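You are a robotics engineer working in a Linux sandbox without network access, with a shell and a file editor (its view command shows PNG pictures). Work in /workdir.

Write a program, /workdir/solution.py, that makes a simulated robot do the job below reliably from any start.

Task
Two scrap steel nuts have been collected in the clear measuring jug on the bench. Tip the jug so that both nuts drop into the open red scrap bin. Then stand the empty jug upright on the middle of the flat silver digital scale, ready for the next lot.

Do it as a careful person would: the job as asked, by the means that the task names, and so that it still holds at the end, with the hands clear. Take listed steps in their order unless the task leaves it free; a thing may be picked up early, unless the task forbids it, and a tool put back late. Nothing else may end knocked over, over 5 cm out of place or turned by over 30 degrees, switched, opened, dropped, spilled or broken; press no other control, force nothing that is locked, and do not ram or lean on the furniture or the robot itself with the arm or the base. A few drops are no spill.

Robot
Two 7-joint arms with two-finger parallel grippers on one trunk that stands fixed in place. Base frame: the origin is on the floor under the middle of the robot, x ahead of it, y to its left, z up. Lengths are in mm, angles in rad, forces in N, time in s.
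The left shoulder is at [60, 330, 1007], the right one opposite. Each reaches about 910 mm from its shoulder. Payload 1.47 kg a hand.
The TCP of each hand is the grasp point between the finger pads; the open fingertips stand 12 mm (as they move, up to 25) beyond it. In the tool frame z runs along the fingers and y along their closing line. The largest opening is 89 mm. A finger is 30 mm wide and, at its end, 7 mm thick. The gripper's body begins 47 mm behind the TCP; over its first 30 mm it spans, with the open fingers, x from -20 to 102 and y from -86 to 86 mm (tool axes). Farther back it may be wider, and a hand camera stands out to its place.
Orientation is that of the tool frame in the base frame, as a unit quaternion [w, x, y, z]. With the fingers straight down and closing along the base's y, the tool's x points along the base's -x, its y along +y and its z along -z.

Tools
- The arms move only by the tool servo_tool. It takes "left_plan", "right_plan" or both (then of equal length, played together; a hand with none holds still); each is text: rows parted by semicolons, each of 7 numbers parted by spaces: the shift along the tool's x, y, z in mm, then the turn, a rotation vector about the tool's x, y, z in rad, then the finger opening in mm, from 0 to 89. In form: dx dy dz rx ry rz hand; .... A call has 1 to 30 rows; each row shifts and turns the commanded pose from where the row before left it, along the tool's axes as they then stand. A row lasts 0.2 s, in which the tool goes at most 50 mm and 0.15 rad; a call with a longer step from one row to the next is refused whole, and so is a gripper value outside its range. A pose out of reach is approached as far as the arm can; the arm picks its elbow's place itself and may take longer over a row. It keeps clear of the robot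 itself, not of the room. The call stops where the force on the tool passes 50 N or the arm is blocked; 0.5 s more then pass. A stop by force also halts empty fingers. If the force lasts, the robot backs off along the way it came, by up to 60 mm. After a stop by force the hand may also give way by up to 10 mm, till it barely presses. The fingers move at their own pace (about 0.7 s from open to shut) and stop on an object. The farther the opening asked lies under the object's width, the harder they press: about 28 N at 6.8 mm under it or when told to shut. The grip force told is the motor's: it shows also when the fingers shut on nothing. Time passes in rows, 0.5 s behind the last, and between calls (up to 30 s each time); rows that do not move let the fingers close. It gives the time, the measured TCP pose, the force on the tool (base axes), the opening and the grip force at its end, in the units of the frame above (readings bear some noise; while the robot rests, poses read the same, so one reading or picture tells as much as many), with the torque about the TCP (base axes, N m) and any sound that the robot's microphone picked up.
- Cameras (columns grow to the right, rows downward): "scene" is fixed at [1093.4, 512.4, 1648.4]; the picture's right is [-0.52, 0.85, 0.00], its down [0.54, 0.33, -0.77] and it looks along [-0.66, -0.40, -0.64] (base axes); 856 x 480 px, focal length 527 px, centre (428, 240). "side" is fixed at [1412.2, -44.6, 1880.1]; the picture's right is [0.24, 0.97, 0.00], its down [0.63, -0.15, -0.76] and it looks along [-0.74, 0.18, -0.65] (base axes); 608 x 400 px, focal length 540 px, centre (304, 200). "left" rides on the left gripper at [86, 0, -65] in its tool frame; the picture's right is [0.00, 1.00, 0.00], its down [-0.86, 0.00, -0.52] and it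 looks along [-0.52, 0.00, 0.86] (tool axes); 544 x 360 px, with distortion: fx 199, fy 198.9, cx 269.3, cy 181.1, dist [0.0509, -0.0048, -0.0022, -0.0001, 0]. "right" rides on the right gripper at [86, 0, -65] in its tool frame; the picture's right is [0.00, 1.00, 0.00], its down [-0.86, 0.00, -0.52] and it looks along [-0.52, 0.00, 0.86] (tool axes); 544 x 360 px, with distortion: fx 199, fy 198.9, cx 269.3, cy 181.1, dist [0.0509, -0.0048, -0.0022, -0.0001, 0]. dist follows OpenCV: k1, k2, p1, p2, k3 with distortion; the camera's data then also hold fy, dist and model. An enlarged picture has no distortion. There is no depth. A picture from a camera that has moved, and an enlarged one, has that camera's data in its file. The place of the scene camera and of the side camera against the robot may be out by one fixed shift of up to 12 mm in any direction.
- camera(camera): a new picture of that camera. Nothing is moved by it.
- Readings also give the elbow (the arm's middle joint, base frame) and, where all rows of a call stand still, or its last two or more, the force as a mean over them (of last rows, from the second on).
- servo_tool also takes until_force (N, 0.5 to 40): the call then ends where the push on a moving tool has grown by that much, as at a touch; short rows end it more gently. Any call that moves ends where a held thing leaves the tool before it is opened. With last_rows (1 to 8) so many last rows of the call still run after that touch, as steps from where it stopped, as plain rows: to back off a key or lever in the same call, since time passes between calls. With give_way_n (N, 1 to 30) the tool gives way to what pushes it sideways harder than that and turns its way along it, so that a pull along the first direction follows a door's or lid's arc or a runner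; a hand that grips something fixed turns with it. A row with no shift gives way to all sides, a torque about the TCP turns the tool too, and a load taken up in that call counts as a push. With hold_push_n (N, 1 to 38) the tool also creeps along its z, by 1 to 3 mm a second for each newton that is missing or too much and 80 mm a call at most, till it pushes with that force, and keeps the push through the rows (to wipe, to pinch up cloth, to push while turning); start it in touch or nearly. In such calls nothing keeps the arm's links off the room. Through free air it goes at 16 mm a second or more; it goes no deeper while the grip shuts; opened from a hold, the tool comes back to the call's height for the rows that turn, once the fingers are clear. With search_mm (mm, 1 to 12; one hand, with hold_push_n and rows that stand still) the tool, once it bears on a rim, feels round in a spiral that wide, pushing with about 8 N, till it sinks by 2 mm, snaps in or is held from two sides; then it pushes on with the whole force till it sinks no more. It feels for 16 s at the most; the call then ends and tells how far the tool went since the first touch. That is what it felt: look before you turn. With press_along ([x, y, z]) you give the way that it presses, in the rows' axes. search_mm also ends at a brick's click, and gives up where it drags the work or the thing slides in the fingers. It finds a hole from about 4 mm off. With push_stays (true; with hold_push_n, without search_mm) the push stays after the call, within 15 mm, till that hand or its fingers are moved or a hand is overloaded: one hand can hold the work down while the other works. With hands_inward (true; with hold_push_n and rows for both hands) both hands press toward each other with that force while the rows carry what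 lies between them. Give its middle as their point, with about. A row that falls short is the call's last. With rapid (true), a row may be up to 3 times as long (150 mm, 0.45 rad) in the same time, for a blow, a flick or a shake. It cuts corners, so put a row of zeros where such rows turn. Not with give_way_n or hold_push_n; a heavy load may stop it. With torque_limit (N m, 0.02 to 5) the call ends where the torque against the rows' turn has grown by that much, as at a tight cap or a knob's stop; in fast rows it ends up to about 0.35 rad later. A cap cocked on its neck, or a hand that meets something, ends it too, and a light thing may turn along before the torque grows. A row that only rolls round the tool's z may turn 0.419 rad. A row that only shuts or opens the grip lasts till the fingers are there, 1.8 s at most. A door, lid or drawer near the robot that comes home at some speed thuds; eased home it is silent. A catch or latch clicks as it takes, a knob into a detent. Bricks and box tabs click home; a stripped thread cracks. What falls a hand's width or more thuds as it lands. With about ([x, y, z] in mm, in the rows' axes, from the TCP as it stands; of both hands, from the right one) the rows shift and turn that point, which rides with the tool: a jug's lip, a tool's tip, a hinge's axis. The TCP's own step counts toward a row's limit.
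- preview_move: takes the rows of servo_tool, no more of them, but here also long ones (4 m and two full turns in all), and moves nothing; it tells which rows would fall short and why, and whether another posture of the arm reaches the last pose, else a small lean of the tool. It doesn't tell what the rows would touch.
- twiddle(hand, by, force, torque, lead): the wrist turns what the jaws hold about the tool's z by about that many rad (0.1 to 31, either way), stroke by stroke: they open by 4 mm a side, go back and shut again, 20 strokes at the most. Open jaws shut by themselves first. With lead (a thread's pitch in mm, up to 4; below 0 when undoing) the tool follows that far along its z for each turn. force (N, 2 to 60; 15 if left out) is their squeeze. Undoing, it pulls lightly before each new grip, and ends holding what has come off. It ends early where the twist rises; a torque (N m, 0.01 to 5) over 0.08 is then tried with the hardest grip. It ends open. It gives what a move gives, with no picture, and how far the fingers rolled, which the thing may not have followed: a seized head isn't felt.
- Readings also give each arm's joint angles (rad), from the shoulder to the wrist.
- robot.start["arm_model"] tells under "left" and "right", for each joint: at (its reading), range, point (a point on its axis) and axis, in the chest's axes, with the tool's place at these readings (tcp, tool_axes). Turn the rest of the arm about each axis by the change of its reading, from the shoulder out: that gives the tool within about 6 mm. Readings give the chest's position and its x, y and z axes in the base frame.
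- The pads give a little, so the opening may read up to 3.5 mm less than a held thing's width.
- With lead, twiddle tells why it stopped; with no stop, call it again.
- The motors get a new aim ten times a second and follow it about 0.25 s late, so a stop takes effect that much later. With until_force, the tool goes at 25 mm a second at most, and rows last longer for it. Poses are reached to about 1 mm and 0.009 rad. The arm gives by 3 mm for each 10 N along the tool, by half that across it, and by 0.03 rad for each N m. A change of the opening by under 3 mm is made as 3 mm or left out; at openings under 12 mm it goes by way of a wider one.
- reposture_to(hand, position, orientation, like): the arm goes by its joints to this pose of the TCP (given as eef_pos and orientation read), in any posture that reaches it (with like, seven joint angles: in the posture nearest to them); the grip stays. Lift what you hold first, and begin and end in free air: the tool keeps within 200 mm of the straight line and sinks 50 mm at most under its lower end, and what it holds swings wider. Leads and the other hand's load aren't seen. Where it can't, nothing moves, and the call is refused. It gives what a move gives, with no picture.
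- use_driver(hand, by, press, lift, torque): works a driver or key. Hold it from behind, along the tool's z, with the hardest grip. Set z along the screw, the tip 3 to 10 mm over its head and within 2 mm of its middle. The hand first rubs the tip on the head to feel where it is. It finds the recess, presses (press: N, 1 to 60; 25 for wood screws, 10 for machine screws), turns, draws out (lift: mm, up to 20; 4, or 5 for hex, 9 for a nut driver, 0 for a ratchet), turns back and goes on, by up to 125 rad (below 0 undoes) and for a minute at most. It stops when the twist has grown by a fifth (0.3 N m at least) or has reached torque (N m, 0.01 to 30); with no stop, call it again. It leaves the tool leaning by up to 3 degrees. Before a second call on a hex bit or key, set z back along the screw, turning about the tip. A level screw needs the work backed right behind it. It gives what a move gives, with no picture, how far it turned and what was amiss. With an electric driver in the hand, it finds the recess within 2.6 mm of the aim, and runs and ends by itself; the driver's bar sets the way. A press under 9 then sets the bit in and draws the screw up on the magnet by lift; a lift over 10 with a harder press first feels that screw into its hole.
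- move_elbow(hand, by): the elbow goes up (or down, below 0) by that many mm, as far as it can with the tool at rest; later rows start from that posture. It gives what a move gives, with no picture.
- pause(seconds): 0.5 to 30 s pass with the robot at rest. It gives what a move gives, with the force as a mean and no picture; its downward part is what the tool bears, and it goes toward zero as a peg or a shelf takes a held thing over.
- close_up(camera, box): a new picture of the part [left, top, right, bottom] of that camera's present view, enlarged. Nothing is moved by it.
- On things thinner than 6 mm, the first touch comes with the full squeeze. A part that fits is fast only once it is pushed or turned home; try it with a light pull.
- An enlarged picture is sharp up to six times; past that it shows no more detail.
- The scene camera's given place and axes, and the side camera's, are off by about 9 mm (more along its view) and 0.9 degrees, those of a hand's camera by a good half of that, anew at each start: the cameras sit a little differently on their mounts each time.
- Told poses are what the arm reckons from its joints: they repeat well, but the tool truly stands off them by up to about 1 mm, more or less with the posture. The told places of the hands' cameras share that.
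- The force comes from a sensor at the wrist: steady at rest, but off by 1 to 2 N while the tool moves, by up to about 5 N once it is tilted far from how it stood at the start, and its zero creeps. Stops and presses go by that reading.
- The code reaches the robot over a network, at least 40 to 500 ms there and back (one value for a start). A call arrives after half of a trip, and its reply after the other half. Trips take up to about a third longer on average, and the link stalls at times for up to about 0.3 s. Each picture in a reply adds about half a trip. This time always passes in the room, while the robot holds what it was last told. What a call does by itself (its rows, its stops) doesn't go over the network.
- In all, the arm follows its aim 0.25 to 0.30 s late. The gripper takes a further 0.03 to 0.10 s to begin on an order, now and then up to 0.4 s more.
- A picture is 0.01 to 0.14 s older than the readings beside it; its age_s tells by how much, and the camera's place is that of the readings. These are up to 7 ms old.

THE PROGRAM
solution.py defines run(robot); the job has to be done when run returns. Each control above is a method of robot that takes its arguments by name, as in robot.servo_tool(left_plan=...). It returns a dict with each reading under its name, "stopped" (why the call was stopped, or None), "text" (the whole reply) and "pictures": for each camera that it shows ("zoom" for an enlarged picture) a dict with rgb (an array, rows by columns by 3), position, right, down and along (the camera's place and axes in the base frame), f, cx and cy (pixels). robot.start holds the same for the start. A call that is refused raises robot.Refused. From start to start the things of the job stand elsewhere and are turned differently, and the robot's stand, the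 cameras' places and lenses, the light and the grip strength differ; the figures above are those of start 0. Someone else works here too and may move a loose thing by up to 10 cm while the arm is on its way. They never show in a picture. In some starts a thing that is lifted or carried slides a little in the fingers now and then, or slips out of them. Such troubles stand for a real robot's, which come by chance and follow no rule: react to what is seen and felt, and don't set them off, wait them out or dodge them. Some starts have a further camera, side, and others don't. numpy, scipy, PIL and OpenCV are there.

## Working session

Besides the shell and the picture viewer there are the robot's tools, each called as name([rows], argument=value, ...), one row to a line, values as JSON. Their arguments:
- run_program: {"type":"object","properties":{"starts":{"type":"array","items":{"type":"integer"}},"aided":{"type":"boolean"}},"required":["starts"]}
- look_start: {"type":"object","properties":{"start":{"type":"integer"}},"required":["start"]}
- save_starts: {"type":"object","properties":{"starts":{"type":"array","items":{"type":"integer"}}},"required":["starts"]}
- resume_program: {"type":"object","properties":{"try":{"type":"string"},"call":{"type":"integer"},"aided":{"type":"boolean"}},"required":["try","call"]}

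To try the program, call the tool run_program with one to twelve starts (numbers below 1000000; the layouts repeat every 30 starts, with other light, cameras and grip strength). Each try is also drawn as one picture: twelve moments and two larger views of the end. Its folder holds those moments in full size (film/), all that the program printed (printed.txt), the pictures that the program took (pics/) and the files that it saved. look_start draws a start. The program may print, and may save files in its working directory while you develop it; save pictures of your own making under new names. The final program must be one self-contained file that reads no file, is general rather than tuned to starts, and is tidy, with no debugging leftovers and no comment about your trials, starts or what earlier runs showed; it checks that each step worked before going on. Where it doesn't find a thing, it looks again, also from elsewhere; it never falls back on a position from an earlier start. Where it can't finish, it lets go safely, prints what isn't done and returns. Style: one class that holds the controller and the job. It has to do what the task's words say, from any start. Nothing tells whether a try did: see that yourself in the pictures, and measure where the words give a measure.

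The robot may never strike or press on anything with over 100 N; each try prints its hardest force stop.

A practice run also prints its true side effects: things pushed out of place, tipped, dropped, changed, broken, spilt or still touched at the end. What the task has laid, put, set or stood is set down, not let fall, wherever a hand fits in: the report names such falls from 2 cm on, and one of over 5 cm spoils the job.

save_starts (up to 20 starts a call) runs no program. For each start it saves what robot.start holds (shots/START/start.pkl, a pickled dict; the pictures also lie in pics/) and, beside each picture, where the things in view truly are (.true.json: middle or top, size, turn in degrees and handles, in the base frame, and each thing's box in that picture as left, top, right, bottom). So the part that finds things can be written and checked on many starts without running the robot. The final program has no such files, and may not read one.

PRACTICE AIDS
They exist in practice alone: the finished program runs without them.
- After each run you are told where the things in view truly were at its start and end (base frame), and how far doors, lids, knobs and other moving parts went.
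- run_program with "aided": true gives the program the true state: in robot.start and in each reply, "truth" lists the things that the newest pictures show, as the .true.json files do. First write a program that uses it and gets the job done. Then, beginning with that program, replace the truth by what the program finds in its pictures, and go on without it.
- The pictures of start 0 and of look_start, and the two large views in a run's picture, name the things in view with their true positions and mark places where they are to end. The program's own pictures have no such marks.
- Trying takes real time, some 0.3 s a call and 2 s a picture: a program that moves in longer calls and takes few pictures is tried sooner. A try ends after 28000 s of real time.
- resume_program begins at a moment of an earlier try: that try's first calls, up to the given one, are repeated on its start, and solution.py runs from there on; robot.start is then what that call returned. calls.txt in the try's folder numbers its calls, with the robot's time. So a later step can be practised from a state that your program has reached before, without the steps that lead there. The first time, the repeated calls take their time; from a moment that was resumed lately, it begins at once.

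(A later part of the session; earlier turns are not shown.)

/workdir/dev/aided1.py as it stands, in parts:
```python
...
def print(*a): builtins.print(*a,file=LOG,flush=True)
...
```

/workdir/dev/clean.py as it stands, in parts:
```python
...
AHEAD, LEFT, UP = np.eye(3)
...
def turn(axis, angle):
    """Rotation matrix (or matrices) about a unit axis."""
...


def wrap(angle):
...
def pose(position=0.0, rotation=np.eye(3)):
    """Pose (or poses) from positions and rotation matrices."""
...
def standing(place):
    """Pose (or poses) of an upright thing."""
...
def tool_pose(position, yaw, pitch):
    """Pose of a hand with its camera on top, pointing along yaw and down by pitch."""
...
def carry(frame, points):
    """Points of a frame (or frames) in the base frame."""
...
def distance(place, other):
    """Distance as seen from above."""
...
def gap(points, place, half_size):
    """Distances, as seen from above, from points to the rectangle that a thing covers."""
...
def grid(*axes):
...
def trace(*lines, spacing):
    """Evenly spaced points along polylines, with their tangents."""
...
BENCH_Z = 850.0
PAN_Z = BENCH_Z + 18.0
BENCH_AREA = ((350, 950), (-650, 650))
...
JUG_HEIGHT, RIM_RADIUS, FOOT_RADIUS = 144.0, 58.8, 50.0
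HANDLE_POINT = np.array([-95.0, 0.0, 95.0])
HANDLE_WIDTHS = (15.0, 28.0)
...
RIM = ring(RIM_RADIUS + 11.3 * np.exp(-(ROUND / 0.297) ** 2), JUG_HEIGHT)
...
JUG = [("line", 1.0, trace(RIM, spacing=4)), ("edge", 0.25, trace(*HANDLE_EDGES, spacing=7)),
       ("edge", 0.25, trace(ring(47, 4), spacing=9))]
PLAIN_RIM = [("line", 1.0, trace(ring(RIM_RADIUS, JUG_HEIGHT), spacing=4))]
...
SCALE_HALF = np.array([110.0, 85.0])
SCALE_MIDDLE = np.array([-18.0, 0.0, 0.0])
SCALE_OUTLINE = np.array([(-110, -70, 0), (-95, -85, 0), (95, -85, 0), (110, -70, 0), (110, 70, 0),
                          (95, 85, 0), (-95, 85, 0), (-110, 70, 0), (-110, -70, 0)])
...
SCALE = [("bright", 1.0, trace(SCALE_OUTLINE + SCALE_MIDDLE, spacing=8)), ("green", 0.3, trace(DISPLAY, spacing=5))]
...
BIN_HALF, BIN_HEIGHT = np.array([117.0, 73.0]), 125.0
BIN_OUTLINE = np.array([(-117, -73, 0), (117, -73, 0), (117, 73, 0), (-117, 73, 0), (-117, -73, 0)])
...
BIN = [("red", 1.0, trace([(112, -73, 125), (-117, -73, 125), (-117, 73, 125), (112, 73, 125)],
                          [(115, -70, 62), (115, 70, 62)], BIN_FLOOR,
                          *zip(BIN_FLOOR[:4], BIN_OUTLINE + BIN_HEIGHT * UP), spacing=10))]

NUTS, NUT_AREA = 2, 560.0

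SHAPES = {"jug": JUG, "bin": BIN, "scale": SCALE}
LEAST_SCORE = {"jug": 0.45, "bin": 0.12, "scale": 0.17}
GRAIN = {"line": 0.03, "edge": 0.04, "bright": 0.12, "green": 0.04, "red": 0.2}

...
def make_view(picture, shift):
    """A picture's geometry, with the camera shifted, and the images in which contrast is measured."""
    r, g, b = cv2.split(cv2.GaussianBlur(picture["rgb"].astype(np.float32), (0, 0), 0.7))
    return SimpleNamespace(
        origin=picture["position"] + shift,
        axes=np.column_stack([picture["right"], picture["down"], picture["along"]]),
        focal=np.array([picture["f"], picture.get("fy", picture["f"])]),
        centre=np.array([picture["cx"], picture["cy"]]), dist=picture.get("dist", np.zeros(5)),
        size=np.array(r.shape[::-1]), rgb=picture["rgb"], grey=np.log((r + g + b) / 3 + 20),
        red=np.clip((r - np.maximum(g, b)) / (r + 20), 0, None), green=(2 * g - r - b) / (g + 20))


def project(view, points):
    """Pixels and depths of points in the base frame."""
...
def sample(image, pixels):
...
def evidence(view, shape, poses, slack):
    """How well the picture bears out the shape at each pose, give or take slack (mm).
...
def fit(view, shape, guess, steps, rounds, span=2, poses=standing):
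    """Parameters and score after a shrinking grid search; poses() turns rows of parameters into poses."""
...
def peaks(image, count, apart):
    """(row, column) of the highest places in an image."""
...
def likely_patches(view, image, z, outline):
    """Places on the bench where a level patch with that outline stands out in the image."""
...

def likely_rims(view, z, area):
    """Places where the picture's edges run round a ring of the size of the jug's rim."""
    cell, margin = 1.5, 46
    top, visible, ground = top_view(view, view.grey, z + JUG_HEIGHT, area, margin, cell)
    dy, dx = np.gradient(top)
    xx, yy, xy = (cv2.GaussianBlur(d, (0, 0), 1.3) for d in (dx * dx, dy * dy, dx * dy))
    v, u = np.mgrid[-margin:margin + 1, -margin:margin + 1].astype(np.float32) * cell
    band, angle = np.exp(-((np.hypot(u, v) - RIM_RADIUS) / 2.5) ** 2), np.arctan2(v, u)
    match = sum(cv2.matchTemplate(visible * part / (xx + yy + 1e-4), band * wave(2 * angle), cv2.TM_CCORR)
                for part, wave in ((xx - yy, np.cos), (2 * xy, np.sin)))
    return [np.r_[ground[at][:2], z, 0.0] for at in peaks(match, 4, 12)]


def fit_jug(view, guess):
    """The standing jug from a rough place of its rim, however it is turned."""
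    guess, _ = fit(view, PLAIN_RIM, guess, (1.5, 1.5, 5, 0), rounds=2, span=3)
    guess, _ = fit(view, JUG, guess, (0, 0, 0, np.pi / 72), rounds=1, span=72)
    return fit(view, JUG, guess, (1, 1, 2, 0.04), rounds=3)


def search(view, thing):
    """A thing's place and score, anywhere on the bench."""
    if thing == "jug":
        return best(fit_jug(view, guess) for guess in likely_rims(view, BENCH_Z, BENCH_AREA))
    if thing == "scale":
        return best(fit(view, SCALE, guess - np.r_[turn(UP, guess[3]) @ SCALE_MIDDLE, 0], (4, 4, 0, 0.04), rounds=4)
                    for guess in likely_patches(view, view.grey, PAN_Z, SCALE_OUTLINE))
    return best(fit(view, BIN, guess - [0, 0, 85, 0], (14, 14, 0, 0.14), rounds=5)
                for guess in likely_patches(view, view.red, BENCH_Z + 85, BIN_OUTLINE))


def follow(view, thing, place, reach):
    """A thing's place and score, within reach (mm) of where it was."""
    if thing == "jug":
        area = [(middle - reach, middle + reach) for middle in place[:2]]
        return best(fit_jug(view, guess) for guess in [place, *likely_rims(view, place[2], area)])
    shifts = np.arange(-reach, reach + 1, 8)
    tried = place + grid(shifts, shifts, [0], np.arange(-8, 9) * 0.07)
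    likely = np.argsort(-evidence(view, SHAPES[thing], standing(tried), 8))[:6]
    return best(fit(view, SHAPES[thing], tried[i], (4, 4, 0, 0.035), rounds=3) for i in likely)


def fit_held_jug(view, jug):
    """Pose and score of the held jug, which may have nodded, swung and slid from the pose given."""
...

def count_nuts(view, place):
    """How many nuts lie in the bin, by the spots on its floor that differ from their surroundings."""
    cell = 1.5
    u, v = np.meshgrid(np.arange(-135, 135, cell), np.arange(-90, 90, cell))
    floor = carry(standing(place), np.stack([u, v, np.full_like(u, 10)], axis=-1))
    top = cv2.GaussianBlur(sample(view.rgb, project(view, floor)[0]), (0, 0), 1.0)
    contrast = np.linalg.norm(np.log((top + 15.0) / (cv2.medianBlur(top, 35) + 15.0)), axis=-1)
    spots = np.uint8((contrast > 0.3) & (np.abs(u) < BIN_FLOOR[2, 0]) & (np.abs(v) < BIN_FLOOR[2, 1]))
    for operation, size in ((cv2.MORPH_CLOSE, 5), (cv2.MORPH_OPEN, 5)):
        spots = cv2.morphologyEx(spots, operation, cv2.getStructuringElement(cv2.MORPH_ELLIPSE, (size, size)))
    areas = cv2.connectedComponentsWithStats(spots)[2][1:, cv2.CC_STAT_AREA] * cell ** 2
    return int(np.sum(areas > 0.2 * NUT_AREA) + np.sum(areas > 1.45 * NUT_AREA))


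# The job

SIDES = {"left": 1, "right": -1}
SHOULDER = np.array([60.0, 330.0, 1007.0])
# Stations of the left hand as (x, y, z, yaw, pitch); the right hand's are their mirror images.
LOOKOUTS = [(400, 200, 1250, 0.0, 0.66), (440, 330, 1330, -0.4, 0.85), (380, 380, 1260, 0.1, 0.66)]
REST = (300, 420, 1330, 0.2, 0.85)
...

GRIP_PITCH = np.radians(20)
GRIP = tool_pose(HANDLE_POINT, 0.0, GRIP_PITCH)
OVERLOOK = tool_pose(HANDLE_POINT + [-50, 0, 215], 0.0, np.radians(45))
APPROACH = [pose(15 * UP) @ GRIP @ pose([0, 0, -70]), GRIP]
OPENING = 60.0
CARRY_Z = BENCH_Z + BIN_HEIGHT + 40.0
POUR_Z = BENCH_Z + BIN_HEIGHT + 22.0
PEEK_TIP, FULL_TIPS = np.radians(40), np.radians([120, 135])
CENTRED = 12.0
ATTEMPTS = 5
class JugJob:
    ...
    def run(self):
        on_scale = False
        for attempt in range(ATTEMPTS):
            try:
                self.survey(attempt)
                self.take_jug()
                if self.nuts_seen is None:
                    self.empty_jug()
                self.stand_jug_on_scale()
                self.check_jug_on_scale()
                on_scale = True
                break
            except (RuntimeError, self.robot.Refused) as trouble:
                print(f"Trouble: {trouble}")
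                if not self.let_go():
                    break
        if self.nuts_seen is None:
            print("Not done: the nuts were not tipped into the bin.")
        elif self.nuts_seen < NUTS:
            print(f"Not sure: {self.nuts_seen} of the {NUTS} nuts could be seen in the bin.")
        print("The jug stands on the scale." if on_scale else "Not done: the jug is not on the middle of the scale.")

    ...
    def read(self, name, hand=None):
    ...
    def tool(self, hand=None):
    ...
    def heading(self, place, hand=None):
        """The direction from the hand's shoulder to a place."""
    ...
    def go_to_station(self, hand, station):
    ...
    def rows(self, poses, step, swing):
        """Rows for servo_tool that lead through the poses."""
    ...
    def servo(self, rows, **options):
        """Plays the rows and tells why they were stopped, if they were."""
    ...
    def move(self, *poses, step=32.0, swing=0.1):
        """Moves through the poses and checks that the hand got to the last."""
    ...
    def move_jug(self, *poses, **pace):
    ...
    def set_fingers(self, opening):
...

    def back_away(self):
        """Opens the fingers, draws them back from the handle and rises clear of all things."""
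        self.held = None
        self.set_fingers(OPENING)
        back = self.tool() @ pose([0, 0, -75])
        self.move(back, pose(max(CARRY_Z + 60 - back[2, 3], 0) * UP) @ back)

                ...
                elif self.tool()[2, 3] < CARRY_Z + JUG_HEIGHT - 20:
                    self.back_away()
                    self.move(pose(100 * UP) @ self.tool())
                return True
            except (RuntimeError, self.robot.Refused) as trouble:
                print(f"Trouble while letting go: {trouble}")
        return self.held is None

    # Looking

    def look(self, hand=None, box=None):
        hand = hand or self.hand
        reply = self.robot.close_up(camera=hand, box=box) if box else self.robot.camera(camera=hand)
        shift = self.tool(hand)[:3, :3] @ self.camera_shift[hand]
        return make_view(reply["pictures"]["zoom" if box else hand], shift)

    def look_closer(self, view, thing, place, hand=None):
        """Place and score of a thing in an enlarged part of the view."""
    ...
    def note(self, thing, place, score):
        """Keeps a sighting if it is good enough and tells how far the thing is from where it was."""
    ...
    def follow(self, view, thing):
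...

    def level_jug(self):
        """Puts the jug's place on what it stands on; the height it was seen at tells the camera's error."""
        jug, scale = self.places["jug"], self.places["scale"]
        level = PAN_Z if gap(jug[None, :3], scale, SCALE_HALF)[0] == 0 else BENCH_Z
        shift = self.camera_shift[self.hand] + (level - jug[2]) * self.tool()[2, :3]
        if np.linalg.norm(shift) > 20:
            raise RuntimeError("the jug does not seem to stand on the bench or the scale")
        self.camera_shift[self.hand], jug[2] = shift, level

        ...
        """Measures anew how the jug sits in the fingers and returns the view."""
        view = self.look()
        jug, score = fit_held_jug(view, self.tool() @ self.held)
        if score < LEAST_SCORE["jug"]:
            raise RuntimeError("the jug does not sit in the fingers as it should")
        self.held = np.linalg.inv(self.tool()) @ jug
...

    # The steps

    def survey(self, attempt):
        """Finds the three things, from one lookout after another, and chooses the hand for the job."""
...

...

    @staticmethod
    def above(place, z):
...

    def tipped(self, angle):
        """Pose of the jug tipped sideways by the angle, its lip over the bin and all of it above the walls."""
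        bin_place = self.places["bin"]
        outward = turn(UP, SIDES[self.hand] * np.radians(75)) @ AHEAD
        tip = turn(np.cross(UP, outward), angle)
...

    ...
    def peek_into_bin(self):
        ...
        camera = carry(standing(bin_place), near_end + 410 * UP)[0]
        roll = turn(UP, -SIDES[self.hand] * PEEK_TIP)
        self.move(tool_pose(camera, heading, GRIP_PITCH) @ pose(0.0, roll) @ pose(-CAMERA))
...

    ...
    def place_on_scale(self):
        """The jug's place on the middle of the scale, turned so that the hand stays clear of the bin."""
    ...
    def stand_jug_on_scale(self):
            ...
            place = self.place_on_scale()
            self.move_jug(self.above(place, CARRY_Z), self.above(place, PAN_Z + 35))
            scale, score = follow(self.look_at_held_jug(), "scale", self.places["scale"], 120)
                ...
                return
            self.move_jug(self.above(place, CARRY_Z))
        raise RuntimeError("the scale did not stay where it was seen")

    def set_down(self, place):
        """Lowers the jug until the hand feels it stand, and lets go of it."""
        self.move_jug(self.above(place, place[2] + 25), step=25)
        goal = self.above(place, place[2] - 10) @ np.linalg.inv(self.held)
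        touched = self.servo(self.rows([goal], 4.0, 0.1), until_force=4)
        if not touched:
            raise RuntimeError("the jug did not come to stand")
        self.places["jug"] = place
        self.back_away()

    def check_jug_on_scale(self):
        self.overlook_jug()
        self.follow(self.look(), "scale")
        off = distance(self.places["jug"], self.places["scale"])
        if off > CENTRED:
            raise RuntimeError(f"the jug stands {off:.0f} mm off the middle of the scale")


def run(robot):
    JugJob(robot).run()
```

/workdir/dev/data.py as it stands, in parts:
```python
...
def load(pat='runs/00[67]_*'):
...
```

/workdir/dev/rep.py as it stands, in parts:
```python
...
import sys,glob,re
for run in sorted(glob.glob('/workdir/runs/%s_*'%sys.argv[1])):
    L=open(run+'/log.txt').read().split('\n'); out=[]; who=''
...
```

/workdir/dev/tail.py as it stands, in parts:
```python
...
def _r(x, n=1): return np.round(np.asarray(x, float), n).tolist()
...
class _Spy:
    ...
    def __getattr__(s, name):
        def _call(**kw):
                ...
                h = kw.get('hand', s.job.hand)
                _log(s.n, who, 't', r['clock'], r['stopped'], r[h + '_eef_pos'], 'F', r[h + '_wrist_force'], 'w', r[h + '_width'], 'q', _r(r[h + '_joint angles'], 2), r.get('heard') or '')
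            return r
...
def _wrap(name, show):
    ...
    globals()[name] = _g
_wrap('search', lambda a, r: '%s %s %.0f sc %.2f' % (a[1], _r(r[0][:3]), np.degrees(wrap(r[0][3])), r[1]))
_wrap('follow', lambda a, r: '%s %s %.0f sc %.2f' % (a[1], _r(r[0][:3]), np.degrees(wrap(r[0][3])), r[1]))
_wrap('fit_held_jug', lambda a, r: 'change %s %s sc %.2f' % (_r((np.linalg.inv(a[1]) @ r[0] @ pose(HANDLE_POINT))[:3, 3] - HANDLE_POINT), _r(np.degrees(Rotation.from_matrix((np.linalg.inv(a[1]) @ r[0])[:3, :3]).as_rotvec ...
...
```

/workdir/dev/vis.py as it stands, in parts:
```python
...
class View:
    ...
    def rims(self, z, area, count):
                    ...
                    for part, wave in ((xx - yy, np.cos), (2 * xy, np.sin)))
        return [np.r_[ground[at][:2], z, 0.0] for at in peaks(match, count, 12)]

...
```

```bash
cd /workdir; cat > dev/e6.py <<'EOF'
import sys,pickle,time; sys.path.insert(0,'/workdir/dev')
from clean import *
np.set_printoptions(precision=1,suppress=True,linewidth=200)
def L(run): return pickle.load(open('/workdir/runs/%s/saved.pkl'%run,'rb'))
A={r['n']:r for r in L('010_start101')}; B={r['n']:r for r in L('010_start106')}
cases=[(A[23],A[23]),(B[23],B[23]),(B[52],B[52])]+[(r,A[23]) for r in L('011_start101')[1:]]+[(r,B[23]) for r in L('012_start106')[2:]]
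a=np.radians(108)
WALLS=[[(50*np.cos(a),s*50*np.sin(a),5),(RIM_RADIUS*np.cos(a),s*RIM_RADIUS*np.sin(a),140)] for s in(1,-1)]
SH=[("line",1.0,trace(RIM,spacing=9)),("edge",0.4,trace(*WALLS,spacing=14))]
ims=[]
for r,ref in cases:
    v=make_view(list(r['pictures'].values())[0],r['tool'][:3,:3]@ref['shift']); jug=r['tool']@ref['held']
    def slid(rows):
        f,u,nod,swing=rows.T
        return jug@pose(HANDLE_POINT,turn(LEFT,nod)@turn(UP,swing))@pose(-HANDLE_POINT-np.outer(f,AHEAD)-np.outer(u,UP))
    t0=time.time()
    G=grid(np.arange(-6,25,3),np.arange(-3,40,3),np.arange(-0.1,1.4,0.02),np.arange(-2,3)*0.03)
    sc=np.concatenate([evidence(v,SH,slid(g),3) for g in np.array_split(G,8)])
    fits=sorted([fit(v,JUG+SH[1:],G[i],(1.5,1.5,0.01,0.015),rounds=2,poses=slid) for i in np.argsort(-sc)[:12]],key=lambda f:-f[1])
    q,s=fits[0]; P=slid(q[None])[0]
    t=[t for t in r.get('truth',[]) if 'jug' in t['name']]
    print(q[:2],np.degrees(q[2:]),'%.2f'%s,'others',[(int(np.degrees(f[0][2])),round(f[1],2)) for f in fits[1:] if abs(f[0][2]-q[2])>0.1][:2],'lean %.0f'%np.degrees(np.arccos(P[2,2])),'centre',carry(P,np.array([-15,0,72.]))[0],t and (t[0]['tilt'],t[0]['centre']),'%.1fs'%(time.time()-t0))
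    im=cv2.resize(v.rgb[:,:,::-1],None,fx=2,fy=2)
    for _,_,(p,_) in JUG+SH[1:]:
        for x in project(v,carry(P,p[::2]))[0]*2+.5: cv2.circle(im,(int(x[0]),int(x[1])),1,(0,255,0),-1)
    ims.append(im[40:660,310:780])
cv2.imwrite('/workdir/dev/v.png',np.vstack([np.hstack(ims[:4]),np.hstack(ims[4:8])]))
EOF
python3 dev/e6.py
```

```text
[ 2.2 37.5] [12.   0.9] 0.46 others [(47, np.float32(0.41)), (18, np.float32(0.4))] lean 12 centre [ 618.6  297.8 1034.8] [] 1.5s
[ 6.  16.5] [ 2.6 -0.9] 1.05 others [] lean 3 centre [ 679.6  234.4 1065.8] [] 1.4s
[-2.2 29.2] [31.2 -1.3] 0.59 others [] lean 31 centre [ 642.   228.5 1022.9] [] 1.5s
[-5.2 40.5] [35.8  0.9] 0.47 others [(51, np.float32(0.44)), (15, np.float32(0.43))] lean 26 centre [ 603.7  299.2 1024.6] (35, [610.0, 297.0, 1022.0]) 1.5s
[-0.8  1.5] [45.3 -1.7] 0.58 others [(37, np.float32(0.49)), (35, np.float32(0.38))] lean 25 centre [ 617.1  294.8 1073.7] (26, [626.0, 295.0, 1043.0]) 1.5s
[-3.8 16.5] [55.3 -3.4] 0.62 others [] lean 25 centre [ 613.7  293.3 1068.3] (32, [617.0, 295.0, 1050.0]) 1.5s
[ 6.  16.5] [ 3.4 -0.9] 0.96 others [] lean 17 centre [ 689.6  234.1 1113.3] (16, [687.0, 238.0, 1113.0]) 1.4s
[ 6.  15.8] [ 4.  -0.9] 0.88 others [] lean 26 centre [ 690.1  233.6 1137.5] (26, [688.0, 237.0, 1137.0]) 1.4s
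```

View /workdir/dev/v.png

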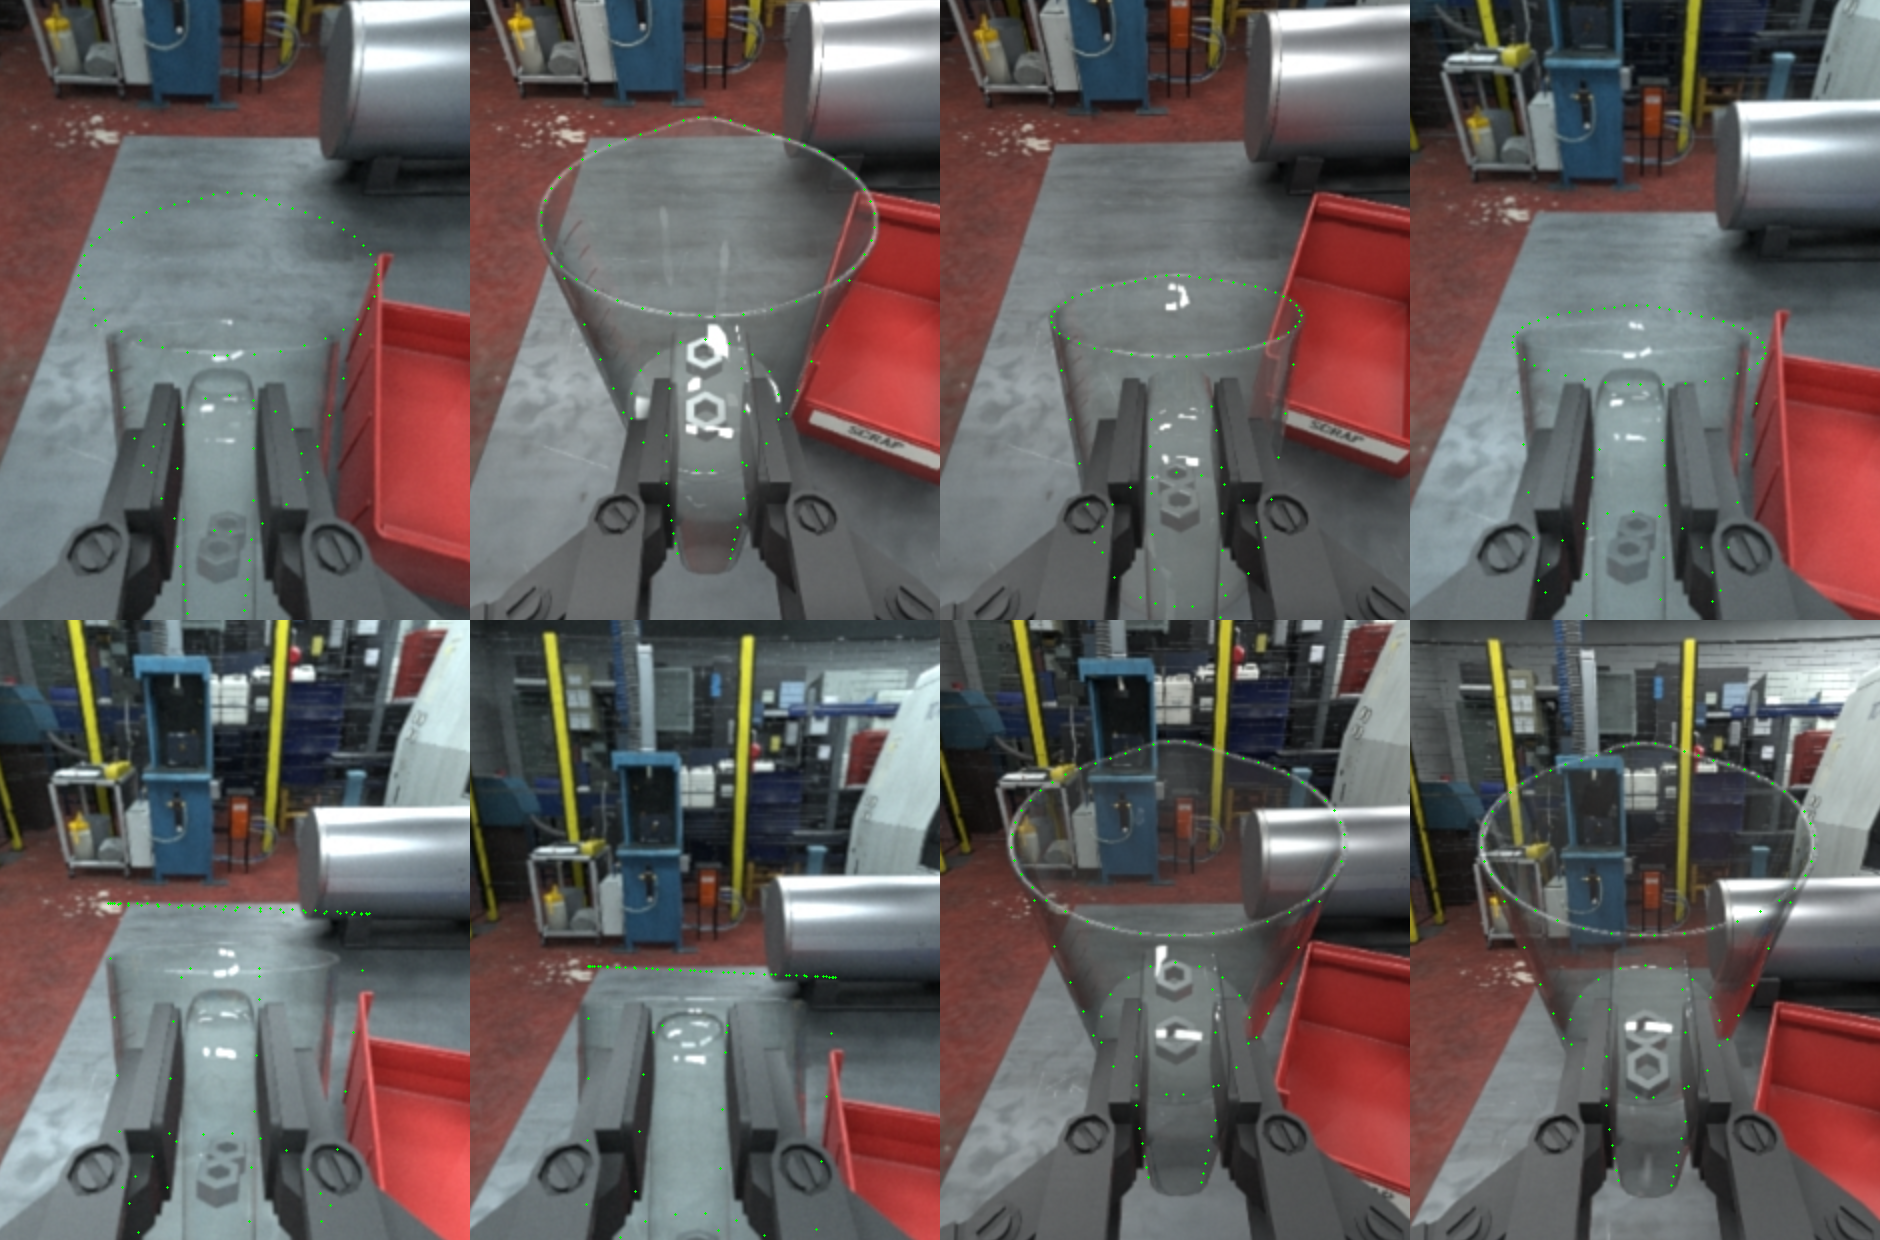

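```bash
cd /workdir; cat > dev/q.py <<'EOF'
import sys,glob,re
for run in sorted(glob.glob('/workdir/runs/%s_*'%sys.argv[1])):
    L=open(run+'/log.txt').read().split('\n'); out=[]
    for key,k in (('set_fingers',0),('peek_into_bin/move',0),('empty_jug/tip',1),('set_down/servo',-1)):
        m=[l for l in L if key in l and ' q [' in l]
        if len(m)>max(k,0): out.append(' '.join('%4.1f'%float(x) for x in re.search(r' q \[(.*?)\]',m[k])[1].split(',')))
    print(run.split('start')[-1],' | '.join(out))
EOF
python3 dev/q.py 010
cat > dev/e7.py <<'EOF'
import sys,pickle,glob; sys.path.insert(0,'/workdir/dev')
import clean; from clean import *
ims=[];ims2=[]
for pat in sys.argv[1:]:
  for run in sorted(glob.glob('/workdir/runs/%s_*'%pat)):
    try: L=[r for r in pickle.load(open(run+'/saved.pkl','rb')) if r['who'].startswith('empty_jug/peek')]
    except Exception: continue
    if len(L)<2: continue
    r=L[-1]; v=make_view(list(r['pictures'].values())[0],r['tool'][:3,:3]@r['shift']); place=follow(v,'bin',r['places']['bin'],24)[0]
    cell=1.5; u,w=np.meshgrid(np.arange(-135,135,cell),np.arange(-90,90,cell))
    top=cv2.GaussianBlur(sample(v.rgb,project(v,carry(standing(place),np.stack([u,w,np.full_like(u,10)],-1)))[0]),(0,0),1.0)
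    c=np.linalg.norm(np.log((top+15.)/(cv2.medianBlur(top,35)+15.)),axis=-1)
    g=lambda x: np.repeat(np.uint8(np.clip(x*255,0,255))[...,None],3,2)
    ims.append(np.vstack([top[:,:,::-1],g(c),g(sample(v.red,project(v,carry(standing(place),np.stack([u,w,np.full_like(u,10)],-1)))[0])*1.3)]))
while len(ims)%9: ims.append(0*ims[0])
cv2.imwrite('/workdir/dev/v.png',np.vstack([np.hstack(ims[i:i+9]) for i in range(0,len(ims),9)]))
EOF
python3 dev/e7.py 010
```

```text
101  1.2 -0.4 -1.1  2.6 -2.8  0.6  2.6
102  0.1 -0.1  0.3  2.5 -2.5  0.6  2.7 | -0.1 -0.0  0.5  1.9 -1.5 -0.0  2.2 | -0.6  2.0  2.0  2.2 -2.9  1.2  3.1 |  1.0  0.5 -0.2  1.7 -2.0  0.5  2.3
103 -0.5  0.2  0.3  2.8 -0.1 -1.0 -0.1 |  0.0 -0.5  0.3  2.5 -0.3 -0.2  1.1 | -0.4 -0.2  0.9  2.8  0.2 -0.9  2.3 | -1.2 -1.1  1.7  2.2 -0.3 -0.1  1.5
104 -1.8 -0.9  1.8  2.6 -0.3 -1.0  1.0 | -1.2 -0.2  1.5  2.1 -0.5 -0.2  1.3 | -1.6 -0.4  2.1  2.3  0.1 -0.9  2.5 | -1.4 -1.2  1.8  1.8 -0.4 -0.1  1.7
105  1.8 -0.6 -2.1  2.6 -0.2 -0.8 -0.4 | -1.1 -0.1  1.4  2.1  0.8 -0.2  0.1 | -2.4 -0.3  2.6  2.3  0.1 -0.9  2.2 | -1.6 -0.7  2.1  2.4  0.2 -0.7  0.5
106  0.2  0.0  0.0  2.4 -2.7  0.5  2.8 |  0.2  0.3  0.1  1.6 -1.1  0.0  1.8 | -0.5  2.0  2.0  1.8 -3.0  0.9  3.1 | -0.5  1.6  1.6  1.8 -2.7  0.7  1.2
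107  0.2  0.1  0.1  2.2 -2.6  0.5  2.8 |  0.3  0.0  0.2  1.9 -1.5 -0.0  2.2 |  1.6  0.6 -1.1  2.3 -0.0 -0.9  2.7 |  1.5  1.1 -1.1  1.5 -0.7 -0.0  1.7
108 -0.7  0.3  0.7  2.8  0.0 -1.1 -0.2 | -1.4 -0.1  1.7  2.1 -0.1 -0.2  0.9 | -2.1 -0.5  2.4  2.2  0.1 -1.0  2.4 | -0.2  0.7  0.8  2.3 -0.1 -1.0 -0.5
109 -0.8  0.4  0.9  2.6  0.2 -1.0 -0.4 | -1.2 -0.1  1.6  2.1 -0.1 -0.2  0.9 | -1.9 -0.4  2.3  2.3  0.1 -0.9  2.4 | -1.3 -1.2  1.8  1.8 -0.0  0.3  1.4
110 -1.4 -1.2  1.5  2.7 -0.4 -0.9  1.4 | -1.5 -0.1  1.9  2.0 -0.8 -0.2  1.6 | -1.8 -0.6  2.2  2.1  0.0 -0.9  2.6 | -1.3 -1.0  1.9  1.7 -0.8  0.1  1.8
```

View /workdir/dev/v.png

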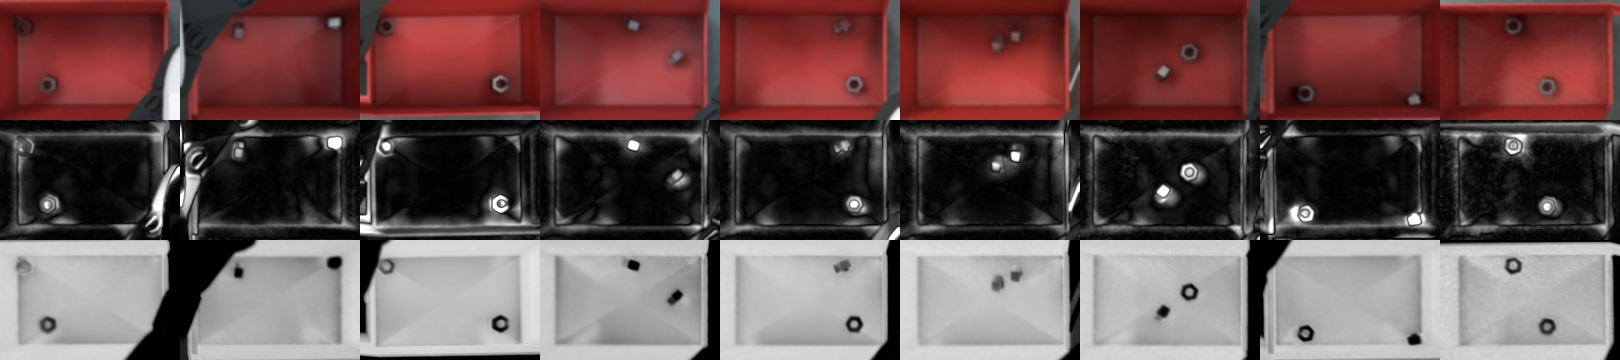

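```bash
cd /workdir; python3 - <<'EOF'
s=open('dev/clean.py').read()
def rep(a,b):
    global s
    assert s.count(a)==1,(s.count(a),a); s=s.replace(a,b)
def between(a,b,new):
    global s
    i=s.index(a); j=s.index(b,i); s=s[:i]+new+s[j:]
between('def count_nuts','# The job','''def count_nuts(view, place):
    """How many nuts lie in the bin, by the small spots on its floor that are less red than their surroundings."""
    cell = 1.5
    u, v = np.meshgrid(np.arange(-135, 135, cell), np.arange(-90, 90, cell))
    floor = carry(standing(place), np.stack([u, v, np.full_like(u, 10)], axis=-1))
    red = sample(view.red, project(view, floor)[0])
    dull = cv2.morphologyEx(red, cv2.MORPH_BLACKHAT, cv2.getStructuringElement(cv2.MORPH_ELLIPSE, (23, 23)))
    count, labels = cv2.connectedComponents(np.uint8((dull > 0.08) | (red < 0.2)))
    nuts = 0
    for label in range(1, count):
        spot = np.column_stack([u[labels == label], v[labels == label]])
        if len(spot) * cell ** 2 > 80 and np.all(np.abs(spot) < BIN_HALF + 12):
            width, length = sorted(cv2.minAreaRect(spot.astype(np.float32))[1])
            if width > 8:
                nuts += 2 if length > 1.5 * NUT_SIZE else 1
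    return nuts


''')
rep('NUTS, NUT_AREA = 2, 560.0','NUTS, NUT_SIZE = 2, 27.0')
rep(' rgb=picture["rgb"],','')
between('def search(','def follow(','''def search(view, thing):
    """Places anywhere on the bench where a thing may be, the likeliest first."""
    if thing == "jug":
        fits = [fit_jug(view, guess) for guess in likely_rims(view, BENCH_Z, BENCH_AREA, 8)]
    elif thing == "scale":
        fits = [fit(view, SCALE, guess - np.r_[turn(UP, guess[3]) @ SCALE_MIDDLE, 0], (4, 4, 0, 0.04), rounds=4)
                for guess in likely_patches(view, view.grey, PAN_Z, SCALE_OUTLINE)]
    else:
        fits = [fit(view, BIN, guess - [0, 0, 85, 0], (14, 14, 0, 0.14), rounds=5)
                for guess in likely_patches(view, view.red, BENCH_Z + 85, BIN_OUTLINE)]
    return [place for place, _ in sorted(fits, key=lambda found: -found[1])]


''')
rep('def likely_rims(view, z, area):','def likely_rims(view, z, area, count):')
rep('peaks(match, 4, 12)','peaks(match, count, 12)')
rep('likely_rims(view, place[2], area)])','likely_rims(view, place[2], area, 4)])')
rep('fit(view, PLAIN_RIM, guess, (1.5, 1.5, 5, 0), rounds=2, span=3)','fit(view, PLAIN_RIM, guess, (1.5, 1.5, 3, 0), rounds=2, span=6)')
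rep('''LEAST_SCORE = {"jug": 0.45, "bin": 0.12, "scale": 0.17}
''','''# A thing counts as seen from its least score on where it is expected, and from its sure score on anywhere.
LEAST_SCORE = {"jug": 0.45, "bin": 0.12, "scale": 0.17}
SURE_SCORE = {"jug": 0.6, "bin": 0.19, "scale": 0.35}
''')
rep('APPROACH = [pose(15 * UP) @ GRIP @ pose([0, 0, -70]), GRIP]\n','APPROACH = [(pose(15 * UP) @ GRIP @ pose([0, 0, -70]), 18.0), (GRIP, 7.0)]  # with how far the jug may be off there\n')
rep('''POUR_Z = ''','''CLEAR_Z = BENCH_Z + 340.0  # of the hand: clear of all things, however the jug hangs from it
POUR_Z = ''')
between('    def back_away(self):','    # Looking','''    def lower(self, goal, force):
        """Goes slowly toward the goal until the hand feels that force; tells whether it did."""
        return self.servo(self.rows([goal], 4.5, 0.1), until_force=force) is not None

    def rise(self, z):
        self.move(pose(max(z - self.tool()[2, 3], 0) * UP) @ self.tool())

    def back_away(self):
        """Opens the fingers, draws them back from the handle and rises above the jug."""
        self.held = None
        self.set_fingers(OPENING)
        self.move(self.tool() @ pose([0, 0, -70]))
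        self.rise(PAN_Z + JUG_HEIGHT + 70)

    def put_jug_back(self):
        """Stands the jug where it was taken from, however it hangs in the fingers.

        With the fingers raised, a jug that has nodded touches the bench with the front of its foot.
        That holds it while the fingers turn down about the handle, until it can be pushed flat.
        """
        home = self.places["jug"]

        def hand(height, pitch):
            return standing(home) @ tool_pose([HANDLE_POINT[0], 0, height], 0.0, pitch)

        self.rise(CLEAR_Z)
        self.move(hand(CLEAR_Z - home[2], GRIP_PITCH))
        for _ in range(3):
            self.move(hand(220, RAISED_PITCH))
            self.lower(hand(135, RAISED_PITCH), 6)
            self.move(hand(self.tool()[2, 3] - home[2], GRIP_PITCH), swing=0.06)
            self.lower(hand(80, GRIP_PITCH), 9)
            place, score = follow(self.look(), "jug", home, 40)
            if score > SURE_SCORE["jug"] and abs(place[2] - home[2]) < 6:
                break
        self.back_away()

    def let_go(self):
        """Gets the hand empty and clear of all things after a failed step; tells whether it is empty."""
        for _ in range(2):
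            try:
                if self.held is not None:
                    self.put_jug_back()
                elif self.tool()[2, 3] < CLEAR_Z - 60:
                    self.back_away()
                self.rise(CLEAR_Z)
                break
            except (RuntimeError, self.robot.Refused) as trouble:
                print(f"Trouble while letting go: {trouble}")
        return self.held is None

''')
rep('GRIP_PITCH = np.radians(20)','GRIP_PITCH, RAISED_PITCH = np.radians([20, -12])')
between('    def level_jug(self):','    # The steps','''    def level_under(self, place):
        """The height of what a jug at that place stands on."""
        middle = carry(standing(self.places["scale"]), SCALE_MIDDLE)[0]
        on_scale = gap(place[None, :3], np.r_[middle, self.places["scale"][3]], SCALE_HALF)[0] == 0
        return PAN_Z if on_scale else BENCH_Z

    def calibrate(self, place):
        """Takes the height error of a close sighting of the standing jug as the camera's, and keeps the rest."""
        level = self.level_under(place)
        shift = self.camera_shift[self.hand] + (level - place[2]) * self.tool()[2, :3]
        if np.linalg.norm(shift) > 20:
            raise RuntimeError("the jug does not seem to stand on the bench or the scale")
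        self.camera_shift[self.hand] = shift
        self.places["jug"] = np.array([place[0], place[1], level, place[3]])

    def overlook_jug(self):
        """Measures the standing jug from above its handle and returns the view from there."""
        self.move(standing(self.places["jug"]) @ OVERLOOK, step=42)
        view = self.look()
        place, score = self.look_closer(view, "jug", follow(view, "jug", self.places["jug"], 140)[0])
        sight_line = place[:3] + JUG_HEIGHT * UP - view.origin
        place[:3] += sight_line * (self.level_under(place) - place[2]) / sight_line[2]
        self.note("jug", place, score)
        return view

    def look_at_held_jug(self, least_score=LEAST_SCORE["jug"]):
        """Measures anew how the jug sits in the fingers and returns the view."""
        view = self.look()
        jug, score = fit_held_jug(view, self.tool() @ self.held)
        held = np.linalg.inv(self.tool()) @ jug
        if score < least_score or held[2, 2] > 0.05:
            raise RuntimeError("the jug has slid in the fingers")
        self.held = held
        return view

''')
between('    def survey(self, attempt):','    @staticmethod','''    def survey(self):
        """Finds the three things, from one lookout after another, and chooses the hand for the job."""
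        self.places = {}
        for lookout in LOOKOUTS:
            for hand in sorted(SIDES, key=lambda hand: SIDES[hand] * self.tool(hand)[1, 3]):
                try:
                    self.go_to_station(hand, lookout)
                except self.robot.Refused:
                    continue
                self.search_with(hand)
            if len(self.places) == len(SHAPES):
                break
        else:
            raise RuntimeError("could not find the " + " or the ".join(SHAPES.keys() - self.places.keys()))
        jug = self.places["jug"]
        self.hand, idle = sorted(SIDES, key=lambda hand: abs(wrap(self.heading(jug, hand) - jug[3])))
        self.go_to_station(idle, REST)

    def search_with(self, hand):
        """Looks for the things not yet found, and takes a closer look at the likeliest places of each."""
        view = self.look(hand)
        for thing in [thing for thing in SHAPES if thing not in self.places]:
            for guess in search(view, thing)[:3]:
                place, score = self.look_closer(view, thing, guess, hand)
                if score > SURE_SCORE[thing]:
                    self.places[thing] = place
                    break

    def approach_handle(self):
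        """Brings the open fingers round the handle, looking on the way; backs away if the jug has moved."""
        for stop, tolerance in APPROACH:
            expected = self.places["jug"]
            self.move(standing(expected) @ stop, step=28)
            place, score = follow(self.look(), "jug", expected, 120)
            if (score < LEAST_SCORE["jug"] or distance(place, expected) > tolerance
                    or abs(wrap(place[3] - expected[3])) > 0.15):
                self.back_away()
                return False
            self.calibrate(place)
        return True

    def take_jug(self):
        self.opening = OPENING
        for _ in range(3):
            self.overlook_jug()
            if self.approach_handle():
                break
        else:
            raise RuntimeError("the jug did not stay where it was seen")
        self.set_fingers(0)
        place, score = fit(self.look(), JUG, self.places["jug"], (2.5, 2.5, 2, 0.03), rounds=4, span=4)
        if not HANDLE_WIDTHS[0] < self.read("width") < HANDLE_WIDTHS[1] or score < LEAST_SCORE["jug"]:
            raise RuntimeError("the fingers did not shut on the handle")
        self.calibrate(place)
        home = self.places["jug"]
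        self.held = np.linalg.inv(self.tool()) @ standing(home)
        self.move_jug(self.above(home, CARRY_Z), step=14)
        self.follow(self.look_at_held_jug(SURE_SCORE["jug"]), "bin")

''')
rep('self.survey(attempt)','self.survey()')
rep('for attempt in range(ATTEMPTS)','for _ in range(ATTEMPTS)')
rep('turn(UP, SIDES[self.hand] * np.radians(75))','turn(UP, -SIDES[self.hand] * np.radians(75))')
rep('turn(UP, -SIDES[self.hand] * PEEK_TIP)','turn(UP, SIDES[self.hand] * PEEK_TIP)')
s=s.replace('outward','sideways')
between('            self.move_jug(self.above(place, CARRY_Z), self.above','def run(robot)','''            self.move_jug(self.above(place, CARRY_Z))
            if self.lower_jug(place, 30):
                raise RuntimeError("the jug touched something above the scale")
            scale, score = follow(self.look_at_held_jug(), "scale", self.places["scale"], 120)
            if score > LEAST_SCORE["scale"] and distance(scale, place) < 15:
                self.places["scale"] = scale
                self.set_down(self.place_on_scale())
                return
            self.move_jug(self.above(place, CARRY_Z))
        raise RuntimeError("the scale did not stay where it was seen")

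    def lower_jug(self, place, height):
        """Lowers the jug to a height above a place; tells whether it touched on the way."""
        return self.lower(self.above(place, place[2] + height) @ np.linalg.inv(self.held), 4)

    def set_down(self, place):
        """Lowers the jug until the hand feels it stand, and lets go of it."""
        self.move_jug(self.above(place, place[2] + 25))
        if not self.lower_jug(place, -12) or (self.tool() @ self.held)[2, 3] > place[2] + 15:
            raise RuntimeError("the jug did not come to stand on the scale")
        self.places["jug"] = place
        self.back_away()

    def check_jug_on_scale(self):
        self.follow(self.overlook_jug(), "scale")
        off = distance(self.places["jug"], self.places["scale"])
        if off > CENTRED:
            raise RuntimeError(f"the jug stands {off:.0f} mm off the middle of the scale")


''')
open('dev/clean.py','w').write(s)
t=open('dev/tail.py').read()
t=t.replace("""_wrap('search', lambda a, r: '%s %s %.0f sc %.2f' % (a[1], _r(r[0][:3]), np.degrees(wrap(r[0][3])), r[1]))\n""","")
t=t.replace("'w', r[h + '_width'],","'w', r[h + '_width'], r[h + '_grip_force'],")
open('dev/tail.py','w').write(t)
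EOF
cat dev/clean.py dev/tail.py > solution.py; python3 -c "import solution"; rm -f log.txt
cat > dev/e8.py <<'EOF'
import sys,pickle,glob; sys.path.insert(0,'/workdir/dev')
import clean; from clean import *
for pat in sys.argv[1:]:
  for run in sorted(glob.glob('/workdir/runs/%s_*'%pat)):
    L=pickle.load(open(run+'/saved.pkl','rb')); out=[]
    V=lambda r: make_view(list(r['pictures'].values())[0],r['tool'][:3,:3]@r['shift'])
    for r in L:
        if r['who'].startswith('empty_jug/peek'):
            v=V(r); out.append(count_nuts(v,follow(v,'bin',r['places']['bin'],24)[0]))
    P=[r for r in L if r['places']][0]['places']; txt=''
    for r in [r for r in L if 'zoom' not in r['pictures']][:2]:
        v=V(r); C=search(v,'jug'); txt+=' | jugrank %s'%[i for i,c in enumerate(C) if distance(c,P['jug'])<25][:1]
        for th in('bin','scale'):
            C=search(v,th); sc=[float(evidence(v,SHAPES[th],standing(c[None]),1)[0]) for c in C]
            txt+=' %s %.2f/%.2f'%(th,sc[0],max([s for s,c in zip(sc,C) if distance(c,P[th])>50]+[0]))
    print(run.split('start')[-1],out,txt)
EOF
python3 dev/e8.py 010
```

```text
101 []  | jugrank [] bin 0.36/0.15 scale 0.84/0.29 | jugrank [0] bin 0.36/0.00 scale 0.88/0.08
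102 [2, 4]  | jugrank [0] bin 0.31/0.09 scale 0.83/0.22 | jugrank [0] bin 0.36/0.00 scale 0.74/0.00
103 [3, 4]  | jugrank [] bin 0.27/0.11 scale 0.85/0.27 | jugrank [0] bin 0.37/0.00 scale 0.86/0.10
104 [2, 6]  | jugrank [0] bin 0.28/0.00 scale 0.84/0.26 | jugrank [0] bin 0.32/0.00 scale 0.76/0.06
105 [2, 6]  | jugrank [] bin 0.33/0.17 scale 0.82/0.27 | jugrank [0] bin 0.39/0.00 scale 0.85/0.21
106 [2, 5]  | jugrank [0] bin 0.35/0.15 scale 0.85/0.30 | jugrank [0] bin 0.37/0.00 scale 0.80/0.06
107 [2, 3]  | jugrank [0] bin 0.36/0.12 scale 0.84/0.37 | jugrank [0] bin 0.37/0.00 scale 0.66/0.51
108 [2, 5]  | jugrank [] bin 0.33/0.13 scale 0.84/0.27 | jugrank [0] bin 0.39/0.00 scale 0.88/0.07
109 [3, 4]  | jugrank [0] bin 0.29/0.00 scale 0.84/0.26 | jugrank [0] bin 0.34/0.00 scale 0.62/0.10
110 [3, 7]  | jugrank [0] bin 0.33/0.00 scale 0.86/0.27 | jugrank [0] bin 0.34/0.13 scale 0.67/0.33
```

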